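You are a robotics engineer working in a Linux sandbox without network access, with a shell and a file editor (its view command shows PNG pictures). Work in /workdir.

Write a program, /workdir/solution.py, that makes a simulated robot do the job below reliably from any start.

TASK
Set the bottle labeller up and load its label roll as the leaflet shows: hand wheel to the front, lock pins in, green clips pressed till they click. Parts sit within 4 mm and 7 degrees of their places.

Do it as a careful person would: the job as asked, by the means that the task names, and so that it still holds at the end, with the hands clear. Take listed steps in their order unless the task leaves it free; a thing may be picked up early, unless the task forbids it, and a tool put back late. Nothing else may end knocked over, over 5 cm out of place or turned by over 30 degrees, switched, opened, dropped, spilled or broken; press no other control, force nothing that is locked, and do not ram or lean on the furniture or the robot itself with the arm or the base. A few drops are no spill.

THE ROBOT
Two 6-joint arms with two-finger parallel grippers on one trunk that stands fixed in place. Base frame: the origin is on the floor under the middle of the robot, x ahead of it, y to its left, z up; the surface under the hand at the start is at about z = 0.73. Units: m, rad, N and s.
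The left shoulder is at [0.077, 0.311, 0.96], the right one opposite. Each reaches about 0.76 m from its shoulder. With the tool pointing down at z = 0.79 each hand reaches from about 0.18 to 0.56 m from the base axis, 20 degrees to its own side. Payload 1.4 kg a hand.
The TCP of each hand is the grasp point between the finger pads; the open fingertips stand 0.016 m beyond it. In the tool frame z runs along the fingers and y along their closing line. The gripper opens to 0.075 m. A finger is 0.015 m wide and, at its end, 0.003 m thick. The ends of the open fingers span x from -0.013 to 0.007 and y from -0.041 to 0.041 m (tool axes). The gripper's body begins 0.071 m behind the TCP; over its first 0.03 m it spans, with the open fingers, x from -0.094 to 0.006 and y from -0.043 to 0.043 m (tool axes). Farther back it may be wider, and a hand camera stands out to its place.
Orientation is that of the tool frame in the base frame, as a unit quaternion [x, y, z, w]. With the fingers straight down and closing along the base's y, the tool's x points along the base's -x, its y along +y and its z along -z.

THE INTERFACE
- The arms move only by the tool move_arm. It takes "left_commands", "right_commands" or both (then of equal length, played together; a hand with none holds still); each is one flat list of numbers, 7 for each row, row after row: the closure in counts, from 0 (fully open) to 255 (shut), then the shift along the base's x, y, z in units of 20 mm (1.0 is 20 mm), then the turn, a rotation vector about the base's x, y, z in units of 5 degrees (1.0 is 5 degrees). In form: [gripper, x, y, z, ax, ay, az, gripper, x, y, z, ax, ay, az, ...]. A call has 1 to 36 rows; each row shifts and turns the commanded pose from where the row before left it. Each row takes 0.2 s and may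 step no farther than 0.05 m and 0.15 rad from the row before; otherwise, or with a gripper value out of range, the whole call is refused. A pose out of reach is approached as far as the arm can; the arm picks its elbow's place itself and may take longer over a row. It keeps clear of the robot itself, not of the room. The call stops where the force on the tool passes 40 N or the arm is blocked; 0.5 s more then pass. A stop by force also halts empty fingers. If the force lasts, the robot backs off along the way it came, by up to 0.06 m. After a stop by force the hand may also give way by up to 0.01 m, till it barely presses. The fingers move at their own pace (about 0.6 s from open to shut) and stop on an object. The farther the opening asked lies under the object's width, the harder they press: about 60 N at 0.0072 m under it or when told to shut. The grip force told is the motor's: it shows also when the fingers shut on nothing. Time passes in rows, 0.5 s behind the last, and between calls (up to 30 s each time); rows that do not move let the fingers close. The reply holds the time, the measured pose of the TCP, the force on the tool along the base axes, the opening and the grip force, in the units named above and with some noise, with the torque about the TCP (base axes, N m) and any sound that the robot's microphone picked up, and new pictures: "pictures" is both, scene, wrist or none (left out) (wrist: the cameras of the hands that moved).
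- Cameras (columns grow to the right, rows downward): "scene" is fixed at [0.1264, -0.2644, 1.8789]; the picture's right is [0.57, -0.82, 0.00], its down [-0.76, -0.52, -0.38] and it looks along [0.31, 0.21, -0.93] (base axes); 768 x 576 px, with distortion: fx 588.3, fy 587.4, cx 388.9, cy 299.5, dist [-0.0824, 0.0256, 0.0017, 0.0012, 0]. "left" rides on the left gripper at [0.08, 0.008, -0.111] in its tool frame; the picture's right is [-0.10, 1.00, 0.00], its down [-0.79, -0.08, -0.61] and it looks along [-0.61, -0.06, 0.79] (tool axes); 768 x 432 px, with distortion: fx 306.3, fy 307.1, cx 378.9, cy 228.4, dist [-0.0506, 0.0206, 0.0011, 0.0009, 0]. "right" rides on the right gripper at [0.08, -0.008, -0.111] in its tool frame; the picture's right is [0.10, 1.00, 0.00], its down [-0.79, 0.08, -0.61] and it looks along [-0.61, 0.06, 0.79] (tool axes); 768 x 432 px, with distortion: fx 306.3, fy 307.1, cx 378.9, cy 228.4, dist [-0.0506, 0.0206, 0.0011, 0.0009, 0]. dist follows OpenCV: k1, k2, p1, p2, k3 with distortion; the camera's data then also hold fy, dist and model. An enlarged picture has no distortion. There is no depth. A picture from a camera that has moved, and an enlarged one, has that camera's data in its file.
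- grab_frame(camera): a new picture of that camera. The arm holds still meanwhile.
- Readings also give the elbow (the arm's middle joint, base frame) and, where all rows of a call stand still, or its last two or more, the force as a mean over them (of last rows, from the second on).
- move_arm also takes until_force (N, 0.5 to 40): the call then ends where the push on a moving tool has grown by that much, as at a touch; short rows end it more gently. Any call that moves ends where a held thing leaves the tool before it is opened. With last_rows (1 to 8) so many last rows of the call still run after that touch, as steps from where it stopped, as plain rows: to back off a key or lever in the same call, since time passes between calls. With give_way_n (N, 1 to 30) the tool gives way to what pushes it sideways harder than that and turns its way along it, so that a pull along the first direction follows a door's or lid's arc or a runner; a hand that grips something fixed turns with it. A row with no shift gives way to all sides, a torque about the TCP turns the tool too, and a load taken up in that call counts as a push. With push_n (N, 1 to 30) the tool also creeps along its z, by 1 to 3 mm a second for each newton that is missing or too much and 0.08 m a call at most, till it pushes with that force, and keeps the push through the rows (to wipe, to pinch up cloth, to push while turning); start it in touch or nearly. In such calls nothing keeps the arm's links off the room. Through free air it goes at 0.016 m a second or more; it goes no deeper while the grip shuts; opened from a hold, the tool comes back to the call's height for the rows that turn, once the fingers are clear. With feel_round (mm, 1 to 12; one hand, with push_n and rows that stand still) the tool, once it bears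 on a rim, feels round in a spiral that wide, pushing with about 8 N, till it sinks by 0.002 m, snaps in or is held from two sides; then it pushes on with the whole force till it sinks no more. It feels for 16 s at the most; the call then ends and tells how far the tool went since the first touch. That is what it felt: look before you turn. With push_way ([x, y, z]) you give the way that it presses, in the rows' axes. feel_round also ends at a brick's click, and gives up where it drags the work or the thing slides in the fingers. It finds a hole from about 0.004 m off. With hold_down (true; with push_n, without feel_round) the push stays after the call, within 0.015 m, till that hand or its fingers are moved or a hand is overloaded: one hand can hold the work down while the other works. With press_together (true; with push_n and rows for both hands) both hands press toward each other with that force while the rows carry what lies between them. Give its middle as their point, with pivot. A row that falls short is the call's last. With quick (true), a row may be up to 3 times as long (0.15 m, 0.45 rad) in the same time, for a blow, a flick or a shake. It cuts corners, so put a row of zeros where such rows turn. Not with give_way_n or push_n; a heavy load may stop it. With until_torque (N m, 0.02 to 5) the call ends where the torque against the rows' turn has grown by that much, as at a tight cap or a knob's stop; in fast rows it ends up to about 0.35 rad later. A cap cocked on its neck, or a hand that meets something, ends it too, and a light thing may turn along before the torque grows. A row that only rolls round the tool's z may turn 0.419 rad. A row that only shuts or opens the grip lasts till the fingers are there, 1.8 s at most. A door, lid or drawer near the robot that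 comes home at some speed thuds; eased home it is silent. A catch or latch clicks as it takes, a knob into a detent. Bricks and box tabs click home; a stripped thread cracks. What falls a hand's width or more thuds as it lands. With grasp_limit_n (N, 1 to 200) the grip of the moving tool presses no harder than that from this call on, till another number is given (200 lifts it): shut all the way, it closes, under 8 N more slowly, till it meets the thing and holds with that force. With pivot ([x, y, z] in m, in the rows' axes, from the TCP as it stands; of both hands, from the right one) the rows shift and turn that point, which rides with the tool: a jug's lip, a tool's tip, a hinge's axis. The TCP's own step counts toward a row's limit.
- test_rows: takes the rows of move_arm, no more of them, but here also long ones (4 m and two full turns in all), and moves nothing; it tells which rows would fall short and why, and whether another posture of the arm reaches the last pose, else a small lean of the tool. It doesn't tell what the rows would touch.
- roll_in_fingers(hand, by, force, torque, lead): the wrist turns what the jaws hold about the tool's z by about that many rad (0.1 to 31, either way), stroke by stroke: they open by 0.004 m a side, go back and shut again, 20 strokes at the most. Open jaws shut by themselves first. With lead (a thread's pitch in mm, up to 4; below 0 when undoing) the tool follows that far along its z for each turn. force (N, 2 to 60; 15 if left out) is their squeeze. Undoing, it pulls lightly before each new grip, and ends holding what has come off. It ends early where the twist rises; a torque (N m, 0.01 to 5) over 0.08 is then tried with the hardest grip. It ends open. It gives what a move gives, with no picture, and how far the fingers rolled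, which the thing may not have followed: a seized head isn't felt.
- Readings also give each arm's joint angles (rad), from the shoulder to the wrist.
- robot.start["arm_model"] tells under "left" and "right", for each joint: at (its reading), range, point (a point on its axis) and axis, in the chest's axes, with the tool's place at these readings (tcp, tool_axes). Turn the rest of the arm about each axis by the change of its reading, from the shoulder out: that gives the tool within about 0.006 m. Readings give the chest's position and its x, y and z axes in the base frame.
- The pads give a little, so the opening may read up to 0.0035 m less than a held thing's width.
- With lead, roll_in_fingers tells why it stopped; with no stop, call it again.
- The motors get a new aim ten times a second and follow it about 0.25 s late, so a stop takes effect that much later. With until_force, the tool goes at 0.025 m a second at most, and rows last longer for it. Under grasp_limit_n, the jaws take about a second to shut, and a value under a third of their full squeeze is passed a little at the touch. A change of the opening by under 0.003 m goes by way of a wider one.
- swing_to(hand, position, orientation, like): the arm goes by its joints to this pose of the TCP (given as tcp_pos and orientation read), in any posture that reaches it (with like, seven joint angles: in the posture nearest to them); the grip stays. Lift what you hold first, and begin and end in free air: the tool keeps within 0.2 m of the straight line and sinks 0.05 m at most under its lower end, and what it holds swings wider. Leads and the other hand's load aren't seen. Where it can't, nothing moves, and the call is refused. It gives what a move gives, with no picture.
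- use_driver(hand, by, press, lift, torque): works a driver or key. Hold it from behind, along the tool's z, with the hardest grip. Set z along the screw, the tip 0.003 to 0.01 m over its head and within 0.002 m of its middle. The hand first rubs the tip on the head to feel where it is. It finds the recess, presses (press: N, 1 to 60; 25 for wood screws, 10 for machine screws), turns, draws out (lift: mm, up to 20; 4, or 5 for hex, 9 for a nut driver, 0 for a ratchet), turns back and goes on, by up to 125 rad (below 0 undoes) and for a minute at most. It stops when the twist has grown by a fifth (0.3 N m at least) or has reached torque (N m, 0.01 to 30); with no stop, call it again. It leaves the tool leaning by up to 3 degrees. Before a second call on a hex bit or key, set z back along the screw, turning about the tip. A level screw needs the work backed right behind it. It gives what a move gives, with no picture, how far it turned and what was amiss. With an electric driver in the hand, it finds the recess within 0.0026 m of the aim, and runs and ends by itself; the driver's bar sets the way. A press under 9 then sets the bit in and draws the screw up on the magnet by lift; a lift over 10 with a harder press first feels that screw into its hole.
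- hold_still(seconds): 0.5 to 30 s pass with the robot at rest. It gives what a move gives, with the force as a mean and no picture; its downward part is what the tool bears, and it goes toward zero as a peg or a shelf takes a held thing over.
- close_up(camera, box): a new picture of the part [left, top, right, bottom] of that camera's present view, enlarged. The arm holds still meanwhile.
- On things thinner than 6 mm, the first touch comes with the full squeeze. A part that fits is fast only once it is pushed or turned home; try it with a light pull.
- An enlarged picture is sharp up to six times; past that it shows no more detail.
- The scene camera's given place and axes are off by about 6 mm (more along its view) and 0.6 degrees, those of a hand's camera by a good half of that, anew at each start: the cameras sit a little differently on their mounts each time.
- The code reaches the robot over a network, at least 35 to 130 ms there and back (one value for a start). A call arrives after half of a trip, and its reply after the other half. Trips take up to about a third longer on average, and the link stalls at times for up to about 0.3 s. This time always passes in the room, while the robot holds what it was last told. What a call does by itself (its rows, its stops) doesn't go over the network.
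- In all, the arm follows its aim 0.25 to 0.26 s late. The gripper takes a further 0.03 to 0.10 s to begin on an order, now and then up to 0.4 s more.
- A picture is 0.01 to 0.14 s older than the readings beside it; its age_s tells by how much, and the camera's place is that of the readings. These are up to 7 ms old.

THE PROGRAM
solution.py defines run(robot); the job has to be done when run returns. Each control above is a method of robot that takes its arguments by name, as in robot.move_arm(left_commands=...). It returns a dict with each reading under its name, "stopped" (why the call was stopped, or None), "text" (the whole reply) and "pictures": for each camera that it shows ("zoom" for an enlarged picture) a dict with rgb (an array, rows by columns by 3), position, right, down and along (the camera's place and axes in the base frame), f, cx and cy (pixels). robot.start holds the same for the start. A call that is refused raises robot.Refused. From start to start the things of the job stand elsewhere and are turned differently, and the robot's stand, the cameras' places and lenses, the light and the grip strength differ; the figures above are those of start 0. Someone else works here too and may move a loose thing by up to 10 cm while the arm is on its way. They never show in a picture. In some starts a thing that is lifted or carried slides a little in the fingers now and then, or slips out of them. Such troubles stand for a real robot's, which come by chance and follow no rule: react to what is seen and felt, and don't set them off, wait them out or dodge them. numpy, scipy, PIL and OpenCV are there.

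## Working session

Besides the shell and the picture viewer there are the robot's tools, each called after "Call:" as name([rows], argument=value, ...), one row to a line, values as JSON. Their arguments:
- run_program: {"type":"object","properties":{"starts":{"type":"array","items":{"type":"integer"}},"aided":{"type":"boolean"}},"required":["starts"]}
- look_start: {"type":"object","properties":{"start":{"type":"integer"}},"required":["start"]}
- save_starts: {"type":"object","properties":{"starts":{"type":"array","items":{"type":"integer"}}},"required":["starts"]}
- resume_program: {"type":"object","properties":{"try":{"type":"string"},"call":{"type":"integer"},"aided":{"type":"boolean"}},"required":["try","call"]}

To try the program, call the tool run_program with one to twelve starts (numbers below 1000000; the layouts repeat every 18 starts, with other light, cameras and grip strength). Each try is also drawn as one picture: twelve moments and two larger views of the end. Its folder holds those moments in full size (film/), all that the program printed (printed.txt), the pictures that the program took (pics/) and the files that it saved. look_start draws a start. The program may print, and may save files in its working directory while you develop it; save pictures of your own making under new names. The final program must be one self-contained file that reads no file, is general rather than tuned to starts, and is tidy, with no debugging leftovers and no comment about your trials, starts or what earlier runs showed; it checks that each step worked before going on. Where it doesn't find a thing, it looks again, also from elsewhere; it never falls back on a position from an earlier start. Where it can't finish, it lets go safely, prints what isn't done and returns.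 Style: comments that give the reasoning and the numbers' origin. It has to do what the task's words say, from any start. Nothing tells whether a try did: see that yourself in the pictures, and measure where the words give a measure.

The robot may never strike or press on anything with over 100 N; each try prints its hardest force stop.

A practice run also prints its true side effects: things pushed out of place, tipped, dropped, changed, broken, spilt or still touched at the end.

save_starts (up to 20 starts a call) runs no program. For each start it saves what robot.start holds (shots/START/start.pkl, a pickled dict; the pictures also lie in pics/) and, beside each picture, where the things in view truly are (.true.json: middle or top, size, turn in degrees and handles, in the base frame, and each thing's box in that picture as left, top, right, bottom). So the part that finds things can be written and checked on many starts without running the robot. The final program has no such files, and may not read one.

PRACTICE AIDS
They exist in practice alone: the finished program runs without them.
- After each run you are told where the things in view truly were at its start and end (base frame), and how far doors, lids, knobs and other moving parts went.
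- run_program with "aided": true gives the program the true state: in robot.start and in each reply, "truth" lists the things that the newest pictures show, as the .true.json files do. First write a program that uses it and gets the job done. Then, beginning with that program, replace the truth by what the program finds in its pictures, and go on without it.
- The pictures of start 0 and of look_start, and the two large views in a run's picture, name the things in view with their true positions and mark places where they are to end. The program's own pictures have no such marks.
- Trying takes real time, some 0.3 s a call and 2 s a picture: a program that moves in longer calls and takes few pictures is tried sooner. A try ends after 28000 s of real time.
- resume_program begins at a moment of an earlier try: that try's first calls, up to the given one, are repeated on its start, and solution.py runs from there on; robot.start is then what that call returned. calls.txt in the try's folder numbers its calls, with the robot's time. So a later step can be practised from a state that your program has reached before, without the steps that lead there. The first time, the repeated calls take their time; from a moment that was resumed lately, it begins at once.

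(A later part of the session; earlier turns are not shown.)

```bash
cd /workdir; ls; wc -l src/*; cat build.sh
```

```text
__pycache__
build.sh
dev
mont.py
pics
rect.py
runs
shots
solution.py
src
start0
    89 src/10_geom.py
   141 src/20_shape.py
   191 src/30_parts.py
   304 src/40_vision.py
   182 src/50_arm.py
   187 src/55_bench.py
   205 src/60_hand.py
   188 src/70_plan.py
   296 src/80_work.py
   184 src/90_job.py
  1967 total
#!/bin/bash
# usage: build.sh [dev file appended]
cd /workdir; cat src/[0-9]*.py > solution.py
for f in "$@"; do cat $f >> solution.py; done
python3 -m py_compile solution.py
```

```bash
cd /workdir; cat src/10_geom.py src/20_shape.py src/30_parts.py
```

```text
from functools import cached_property, lru_cache
from itertools import product

import numpy as np
import cv2
from scipy.linalg import block_diag
from scipy.optimize import least_squares
from scipy.spatial import ConvexHull
from scipy.spatial.transform import Rotation

MM = 0.001
DEG = np.pi / 180
EX, EY, EZ = np.eye(3)


class Mishap(Exception):
    """A step didn't turn out as it should."""


# ---------------------------------------------------------------------------------------------
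# Poses (4 x 4 matrices)
# ---------------------------------------------------------------------------------------------

def unit(v):
    v = np.asarray(v, float)
    return v / np.maximum(np.linalg.norm(v, axis=-1, keepdims=True), 1e-12)


def rot(vector):
    return cv2.Rodrigues(np.asarray(vector, float))[0]


def rotvec(matrix):
    return Rotation.from_matrix(matrix).as_rotvec()


def pose(position=(0, 0, 0), rotation=None):
    T = np.eye(4)
    T[:3, 3] = position
    if rotation is not None:
        T[:3, :3] = rotation
    return T


def inv(T):
    return pose(-T[:3, :3].T @ T[:3, 3], T[:3, :3].T)


def apply(T, points):
    return np.asarray(points, float) @ T[:3, :3].T + T[:3, 3]


def shifted(T, by):
    return pose(T[:3, 3] + by, T[:3, :3])


def twist(delta, pivot):
    """The motion that turns by delta[3:] about the pivot and shifts by delta[:3]."""
    R = rot(delta[3:])
    return pose(pivot + delta[:3] - R @ pivot, R)


def difference(T, start):
    """Shift and turn, in the outer frame, that lead from start to T."""
    return np.r_[T[:3, 3] - start[:3, 3], rotvec(T[:3, :3] @ start[:3, :3].T)]


def moved(T, delta):
    return twist(delta, T[:3, 3]) @ T


def skew(v):
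    return np.array([[0, -v[2], v[1]], [v[2], 0, -v[0]], [-v[1], v[0], 0.0]])


def turn_between(a, b):
    """The smallest rotation that takes direction a to direction b."""
    axis = np.cross(a, b)
    sine = np.linalg.norm(axis)
    return rot((axis / sine if sine > 1e-9 else EY) * np.arctan2(sine, np.dot(a, b)))


def spread(shift_mm, turn_deg, axes=None):
    """Covariance of a pose from standard deviations along and about the given axes."""
    sigma = np.r_[np.broadcast_to(shift_mm, 3) * MM, np.broadcast_to(turn_deg, 3) * DEG]
    B = np.kron(np.eye(2), np.eye(3) if axes is None else axes)
    return B @ np.diag(sigma ** 2) @ B.T


# ---------------------------------------------------------------------------------------------
# Shapes: the edges that a camera sees of a thing, and convex solids that hide and obstruct
# ---------------------------------------------------------------------------------------------

class Shape:
    """Built in millimetres, stored in metres."""
    STEP = 1.0      # mm between edge samples

    def __init__(self):
        self.edges = np.zeros((0, 13))      # point, tangent, both face normals, colour
        self.mantles = np.zeros((0, 9))     # point on the axis, axis, radius, slope, colour
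        self.solids = []                    # planes (normal, offset), centre, bounding radius
        self.corners = np.zeros((0, 3))

    def _add(self, points, tangent, normal1, normal2, colour):
        columns = [np.broadcast_to(c, points.shape) for c in (tangent, normal1, normal2)]
        rows = np.column_stack([points * MM, *columns, np.full(len(points), colour)])
        self.edges = np.vstack([self.edges, rows])

    def _fractions(self, length):
        count = max(int(length / self.STEP + 0.37), 1)
        return (np.arange(count)[:, None] + 0.5) / count

    def line(self, a, b, normal1, normal2, colour=0):
        a, b = np.array(a, float), np.array(b, float)
        points = a + (b - a) * self._fractions(np.linalg.norm(b - a))
        self._add(points, unit(b - a), normal1, normal2, colour)
        return self

    def solid(self, corners):
        corners = np.array(corners, float) * MM
        planes = np.unique(ConvexHull(corners).equations.round(7), axis=0)
        centre = (corners.min(0) + corners.max(0)) / 2
        self.solids.append((planes, centre, np.linalg.norm(corners - centre, axis=1).max()))
        self.corners = np.vstack([self.corners, corners])
        self.half = np.ptp(self.corners, axis=0) / 2
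        self.middle = self.corners.min(0) + self.half
        return self

    def block(self, *spans):
        return self.solid([(x, y, z) for x in spans[0] for y in spans[1] for z in spans[2]])

    def prism(self, outline, axis, span, colour=0, hollow=False):
        """The edges of an anticlockwise outline, in the two axes after `axis`, drawn out over span."""
        u, v, w = np.roll(np.eye(3), -axis - 1, axis=0)
        corners = np.array([a * u + b * v for a, b in outline])
        following = np.roll(corners, -1, axis=0)
        normals = unit(np.cross(following - corners, w)) * (-1 if hollow else 1)
        for a, b, normal, before in zip(corners, following, normals, np.roll(normals, 1, axis=0)):
            self.line(a + span[0] * w, b + span[0] * w, normal, w if hollow else -w, colour)
            self.line(a + span[1] * w, b + span[1] * w, normal, w, colour)
            self.line(a + span[0] * w, a + span[1] * w, normal, before, colour)
        return self

    def box(self, x, y, z, colour=0):
        self.prism([(x[0], y[0]), (x[1], y[0]), (x[1], y[1]), (x[0], y[1])], 2, z, colour)
        return self.block(x, y, z)

    def socket(self, centre, inner, wall, z, colour=0):
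        """A rectangular frame that stands on a plate."""
        def outline(half):
            return np.array(centre) + half * np.array([(-1, -1), (1, -1), (1, 1), (-1, 1)])
        inside, outside = outline(np.array(inner) / 2), outline(np.array(inner) / 2 + wall)
        self.prism(outside, 2, z, colour).prism(inside, 2, z, colour, hollow=True)
        for k in (0, 2):
            self.block((outside[k, 0], inside[k, 0]), outside[::2, 1], z)
            self.block(outside[::2, 0], (outside[k, 1], inside[k, 1]), z)
        return self

    def ring(self, centre, axis, radius, slant1, slant2, colour=0):
        """A circular edge; the slants are its faces' normals as (axial, radial)."""
        u, v, w = np.roll(np.eye(3), -axis - 1, axis=0)
        phi = 2 * np.pi * self._fractions(2 * np.pi * radius)
        out = np.cos(phi) * u + np.sin(phi) * v
        self._add(centre + radius * out, np.cross(w, out), slant1[0] * w + slant1[1] * out,
                  slant2[0] * w + slant2[1] * out, colour)
        return self

    def lathe(self, profile, centre=(0, 0, 0), axis=0, colour=0):
        """A turned body from its profile of (position along the axis, radius)."""
        u, v, w = np.roll(np.eye(3), -axis - 1, axis=0)
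        profile = np.array([(profile[0][0], 0), *profile, (profile[-1][0], 0)], float)
        slants = unit(np.diff(profile, axis=0))[:, ::-1] * (-1, 1)
        for (at, radius), before, after in zip(profile[1:-1], slants, slants[1:]):
            self.ring(centre + at * w, axis, radius, before, after, colour)
        phi = np.arange(16)[:, None] * np.pi / 8
        for a, b in zip(profile[1:-1], profile[2:-1]):
            if b[0] > a[0]:
                at, radius = (a + (b - a) * self._fractions(b[0] - a[0])).T
                rest = np.tile([(b[1] - a[1]) / (b[0] - a[0]), colour], (len(at), 1))
                rows = [(centre + at[:, None] * w) * MM, np.tile(w, (len(at), 1)), radius * MM, rest]
                self.mantles = np.vstack([self.mantles, np.column_stack(rows)])
                self.solid(np.vstack([centre + s * w + r * (np.cos(phi) * u + np.sin(phi) * v)
                                      for s, r in (a, b)]))
        return self

    def samples(self, eye):
        """Edge samples as seen from the eye: point, tangent, outward direction where the edge is an
        outline (else zero), colour, and whether any of its faces is turned to the eye."""
        point, tangent, n1, n2 = np.split(self.edges[:, :12], 4, axis=1)
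        front1, front2 = (((eye - point) * n).sum(1) > 0 for n in (n1, n2))
        parts = [(point, tangent, unit(n1 + n2) * (front1 != front2)[:, None], self.edges[:, 12],
                  front1 | front2)]
        middle, axis, (radius, slope, colour) = self.mantles[:, :3], self.mantles[:, 3:6], self.mantles[:, 6:].T
        along = ((eye - middle) * axis).sum(1)
        across = eye - middle - along[:, None] * axis
        cos = (radius + slope * along) / np.maximum(np.linalg.norm(across, axis=1), 1e-9)
        sin = np.sqrt(np.maximum(1 - cos ** 2, 0))
        for side in (-1, 1):
            out = cos[:, None] * unit(across) + side * sin[:, None] * np.cross(axis, unit(across))
            parts.append((middle + radius[:, None] * out, unit(axis + slope[:, None] * out), out, colour,
                          np.abs(cos) < 1))
        return [np.concatenate(column) for column in zip(*parts)]

    def hides(self, points, eye, margin):
        """Which points lie behind the solids, grown by the margin?"""
        hidden = np.zeros(len(points), bool)
        ray = points - eye
        length2 = (ray * ray).sum(1)
        for planes, centre, radius in self.solids:
            nearest = np.clip(ray @ (centre - eye) / length2, 0, 1)[:, None] * ray + eye - centre
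            near = np.flatnonzero(((nearest * nearest).sum(1) < (radius + abs(margin)) ** 2) & ~hidden)
            if len(near):
                start = planes[:, :3] @ eye + planes[:, 3] - margin
                rate = ray[near] @ planes[:, :3].T + 1e-12
                cross = -start / rate
                enter = np.where(rate < 0, cross, 0).max(1)
                hidden[near] = np.maximum(enter, 0) < np.minimum(np.where(rate > 0, cross, 1).min(1), 1)
        return hidden

    @cached_property
    def filling(self):
        """Points spread through the solids."""
        points = self.middle + self.half * np.random.default_rng(0).uniform(-1, 1, (600, 3))
        return points[self.distance(points) < -0.5 * MM]

    def distance(self, points):
        """How far each point is from the solids; near corners a little less than the truth."""
        return np.min([(points @ planes[:, :3].T + planes[:, 3]).max(1) for planes, _, _ in self.solids], axis=0)


# ---------------------------------------------------------------------------------------------
# The kit. Sizes are in mm, measured in close views. Every part has the frame that it will have in
# the labeller: x to the back, y to the left, z up, with the origin in its middle.
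# ---------------------------------------------------------------------------------------------

YELLOW, BLUE, RED, ORANGE, GREEN, BLACK, TEAL, WHITE = range(1, 9)
# Hue and its tolerance, range of saturation, range of brightness. The wood is yellow too, but paler.
COLOURS = {YELLOW: ((43, 9), (0.66, 1), (0.2, 9)), BLUE: ((216, 20), (0.33, 1), (0.1, 9)),
           RED: ((3, 10), (0.6, 1), (0.1, 9)), ORANGE: ((20, 8), (0.68, 1), (0.2, 9)),
           GREEN: ((118, 19), (0.35, 1), (0.2, 9)), BLACK: ((0, 180), (0, 0.5), (0, 0.42)),
           TEAL: ((152, 28), (0.16, 1), (0.08, 9)), WHITE: ((0, 180), (0, 0.5), (0.75, 9))}

DECK = 10                       # top of the base plate
SOCKET_X, SOCKET_Y, SOCKET_TOP = 56, -95, 24
SHAFTS, SHAFT_Z, SHAFT_END, SHAFT_RADIUS = (118.3, 35.2), 85.2, -49.4, 12       # left and right
WALL, PIN_X = 28, -36           # the face that the reels lie against; the holes in the shafts
PLATE_TOP = DECK + 55
# The notches of a side plate, from left to right: place, width, depth.
PEEL_NOTCH, BLACK_NOTCH, KEY_NOTCH, ORANGE_NOTCH = (45, 5.1, 20), (12, 9, 18), (-8, 6.6, 7), (-28, 9, 18)
AXLE = 4
PEEL_EAR = -5.5                 # the lower edge of the peel plate's ears


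def base_shape():
    shape = Shape().box((-84.7, 84.7), (-169.8, 169.8), (0, DECK - 0.7))       # bevels hide the true edges
    shape.box((WALL + 0.2, 37.3), (9.4, 154.5), (DECK, 104.4))
    for y in SHAFTS:
        shape.lathe([(SHAFT_END, 9), (SHAFT_END + 4, SHAFT_RADIUS), (WALL, SHAFT_RADIUS)], (0, y, SHAFT_Z))
        shape.ring(np.array([PIN_X, y, SHAFT_Z + SHAFT_RADIUS - 0.4]), 2, 4.1, (1, 0), (1, 0))
    for x in (-SOCKET_X, SOCKET_X):
        shape.socket((x, SOCKET_Y), (8.7, 121.2), 3.8, (DECK, SOCKET_TOP - 0.3))
    label = [(-77.7, 30.1, DECK), (-62, 30.1, DECK), (-62, 130, DECK), (-77.7, 130, DECK)]
    for a, b in zip(label, label[1:] + label[:1]):
        shape.line(a, b, EZ, EZ)
    return shape


PLATE_HOLDERS, PEEL_HOLDER = ((59.8, -35.2), (117.8, -35.2)), (-59.7, 71.9)
DISC_HOLDERS, PIN_STANDS = ((-105.2, 50.6), (-25.3, 50.6)), ((84.7, 74.8), (84.7, 19.8))


def roller_board_shape():
    shape = Shape().box((-150, 150), (-105, 105), (0, 8))
    for place in PLATE_HOLDERS:
        shape.socket(place, (10.8, 123.4), 3, (8, 16))
    shape.socket(PEEL_HOLDER, (104.8, 4.8), 3.5, (8, 16))
    for x in (-89.6, -21.4):
        for y in (7.4, -62):
            shape.block((x - 5, x + 5), (y - 18, y + 18), (8, 14))          # a roller's cradle and its horns
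            for side in (-1, 1):
                shape.block((x - 5, x + 5), (y + side * 13, y + side * 18), (8, 22))
    return shape


def reel_board_shape():
    shape = Shape().box((-150, 150), (-105, 105), (0, 8))
    for place in DISC_HOLDERS:
        shape.socket(place, (10, 54.7), 3.4, (8, 20))
    for x, y in PIN_STANDS:
        shape.lathe([(8, 7.6), (35.5, 7.6)], (x, y, 0), axis=2)
    for x, half, rails in ((-82.6, 24.3, (-77.5, -31.2)), (48.3, 30, (-72.1, -37.8))):
        for y in rails:
            shape.box((x - half, x + half), (y - 2.4, y + 2.4), (8, 13))
    return shape


def plate_shape():
    outline = [(-60, -27.5), (60, -27.5), (60, 27.5)]
    for y, width, depth in (PEEL_NOTCH, BLACK_NOTCH, KEY_NOTCH, ORANGE_NOTCH):
        outline += [(y + side * width / 2, 27.5 - low * depth) for side, low in ((1, 0), (1, 1), (-1, 1), (-1, 0))]
    outline.append((-60, 27.5))
    shape = Shape().prism(outline, 0, (-4, 4))
    for (left, top), (right, _) in zip(outline[2::2], outline[3::2]):
        shape.block((-4, 4), (right, left), (-27.5, top))
    return shape


def peel_shape():
    half = [(18, 68), (PEEL_EAR, 68), (PEEL_EAR, 51.2), (-18, 51.2)]
    shape = Shape().prism(half + [(z, -x) for z, x in half[::-1]], 1, (-2, 2))
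    return shape.block((-51.2, 51.2), (-2, 2), (-18, 18)).block((-68, 68), (-2, 2), (PEEL_EAR, 18))


def clip_shape():
    """A bar with two skirts; a seam shows where they meet."""
    half = [(7.4, 7.4), (-7.5, 7.4), (-7.5, 4.5), (-0.5, 4.5)]
    shape = Shape().prism(half + [(z, -x) for z, x in half[::-1]], 1, (-32, 32), GREEN)
    for side in (-1, 1):
        shape.line((side * 7.4, -32, -0.5), (side * 7.4, 32, -0.5), side * EX, side * EX)
        shape.block((side * 4.5, side * 7.4), (-32, 32), (-7.5, 7.4))
    return shape.block((-7.4, 7.4), (-32, 32), (-0.5, 7.4))


def mirrored(half):
    return [(-x, radius) for x, radius in half[::-1]] + half


def roller_shape(colour, front, back):
    collar = [(47, 7), (50.2, 7), (50.2, AXLE)]
    shape = Shape().lathe([(-47, 13.9), (47, 13.9)], colour=colour).lathe(collar + [(back, AXLE)])
    return shape.lathe(front + mirrored(collar)[:3])


def reel_shape(half, bores, colour=0):
    shape = Shape().lathe(mirrored(half), colour=colour)
    for side in (-1, 1):
        for radius in bores:
            shape.ring(EX * side * half[-1][0], 0, radius, (side, 0), (side, 0))
    return shape


def finger_shape(gap):
    """The fingers, in the tool frame, and the gripper's body behind them."""
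    shape = Shape()
    # Cuts across a finger: z, x of its front and back, y of its inside and of its outside in front and behind.
    cuts = [(16, 6, -5.6, 0, 2.6, 2.6), (-10.2, 6.3, -27.9, 0.56, 7.1, 7.1), (-53.3, 6.7, -64.1, 3.1, 24.4, 13.6)]
    for side in (-1, 1):
        rings = [np.array([(x, side * (gap / 2 + y), z)
                           for x, y in ((front, inner), (front, outer), (back, behind), (back, inner))])
                 for z, front, back, inner, outer, behind in cuts]
        for near, far in zip(rings, rings[1:]):
            normals = side * unit(np.cross(np.roll(far, -1, axis=0) - far, near - far))
            normals *= np.sign(normals[0] @ EX)
            for k in range(4):
                shape.line(near[k], far[k], normals[k], normals[k - 1])
                if near is rings[0]:
                    shape.line(near[k], near[(k + 1) % 4], normals[k], EZ)
            shape.solid(np.vstack([near, far]))
    return shape.block((-94, 7), (-gap / 2 - 24, gap / 2 + 24), (-101, cuts[-1][0]))


class Kind:
    """A kind of part. The fingers always close along its y."""

    def __init__(self, name, shape, width, holds, faces, clearance, colour=0, axis=None, reversible=True, lift=15,
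                 ups=(EZ,), lays=None, mistakes=(), count=1, tints=None):
        self.name, self.shape, self.colour, self.count = name, shape, colour, count
        self.tints = {colour: 0.5} if tints is None else tints      # the least share of each colour in its face
        self.width = width * MM                 # between the fingers
        self.holds = np.array(holds) * MM       # where the pads may lie when it is upright, the best place first
        self.faces = np.array(faces) * MM       # how far fingertips may reach when it isn't: spans of x, y and z
        self.clearance = clearance * MM         # on each side, between the open fingers and the part
        self.lift = lift * MM                   # straight up, to be out of its holder
        self.axis = axis                        # of a round part
        self.reversible = reversible            # the same after half a turn about z
        self.ups = ups                          # with which sides up it is looked for
        self.lays = ups if lays is None else lays       # and with which it may be laid down
        self.mistakes = [pose(rotation=rot(turn * DEG)) for turn in mistakes]       # turns that are hard to see

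    def rest(self, up, yaw):
        """Its pose on a level floor at the origin."""
        return pose(-(self.shape.corners @ up).min() * EZ, rot(EZ * yaw * DEG) @ turn_between(up, EZ))

    def rests(self):
        """All that look different, 15 degrees apart."""
        return [self.rest(up, yaw) for up in self.ups
                for yaw in range(0, 15 if up is self.axis else 180 if self.reversible and up is EZ else 360, 15)]


def round_face(x, z):
    return [((-x, x), (0, 0), (-z, z))]


PLATE = Kind('side plate', plate_shape(), 31, [(0, -8, 23.5)], [((-3.3, 3.3), (-8, -8), (11, 27))], 3, reversible=False,
             ups=(EZ, EX, -EX), mistakes=(180 * EZ, 180 * EX, 180 * EY), count=2, tints={})
BLACK_ROLLER = Kind('black roller', roller_shape(BLACK, [(-65.5, AXLE)], 65.5), 28,
                    [(x, 0, z) for z in (1.5, 5) for x in (0, -14, 14)], round_face(10, 9), 6, BLACK, EX)
ORANGE_ROLLER = Kind('orange roller', roller_shape(ORANGE, [(-79.5, 20.3), (-67.3, 20.3), (-67.3, AXLE)], 65.5), 28,
                     [(x, 0, z) for z in (1.5, 5) for x in (-8, 6, -20)], round_face(10, 9), 6, ORANGE, EX,
                     reversible=False, mistakes=(180 * EZ,))
PEEL = Kind('peel plate', peel_shape(), 4, [(0, 0, 10)], [], 8, ups=(EZ, EY), lays=(), mistakes=(180 * EY,),
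            tints={WHITE: 0.3})
CLIP = Kind('green clip', clip_shape(), 64, [(0, 0, 9.5), (0, 0, 11)],
            [((-6.7, 6.7), (0, 0), (low, 6.7)) for low in (-6.7, -0.8)], 3, GREEN,
            lays=(EZ, EX), mistakes=(90 * EY, 180 * EY, 270 * EY), count=2)
DISC = Kind('guide disc', reel_shape([(3.7, 34)], [12.6], YELLOW), 68, [(-3.5, 0, 0)], round_face(3, 9), 3.5, YELLOW, EX,
            lift=18, ups=(EZ, EX), lays=(EX,), count=2)
ROLL = Kind('label roll', reel_shape([(19.8, 28.1)], [12.6, 15.1]), 56, [(-6, 0, 0)], round_face(6, 7), 8, TEAL, EX,
            ups=(EZ, EX), tints={TEAL: 0.05, WHITE: 0.12})
SPOOL = Kind('spool', reel_shape([(24, 16.2), (24, 20), (27.6, 20)], [12.6], BLUE), 32, [(-4, 0, 0), (-4, 0, 4.5)],
             round_face(19, 7), 7, BLUE, EX, ups=(EZ, EX))
PIN = Kind('lock pin', Shape().lathe([(-4.3, 6.3), (29.4, 6.3)], axis=2, colour=RED).lathe([(-28, 3), (-4.3, 3)], axis=2),
           13, [(-1.5, 0, 22)], [((-5.3, 5.3), (0, 0), (8, 22))], 9, RED, EZ, reversible=False, lift=32, ups=(EX,), count=2)
KINDS = ORANGE_ROLLER, SPOOL, CLIP, DISC, PIN, BLACK_ROLLER, ROLL, PLATE, PEEL      # the easiest to see first

# The boards, each with the parts that stand in its holders.
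BOARD = 8       # thickness
BOARDS = ((roller_board_shape(), [*((PLATE, (*place, BOARD + 27.5)) for place in PLATE_HOLDERS),
                                  (PEEL, (*PEEL_HOLDER, BOARD + 18))]),
          (reel_board_shape(), [*((DISC, (*place, BOARD + 34)) for place in DISC_HOLDERS),
                                *((PIN, (*place, 40)) for place in PIN_STANDS)]))
```

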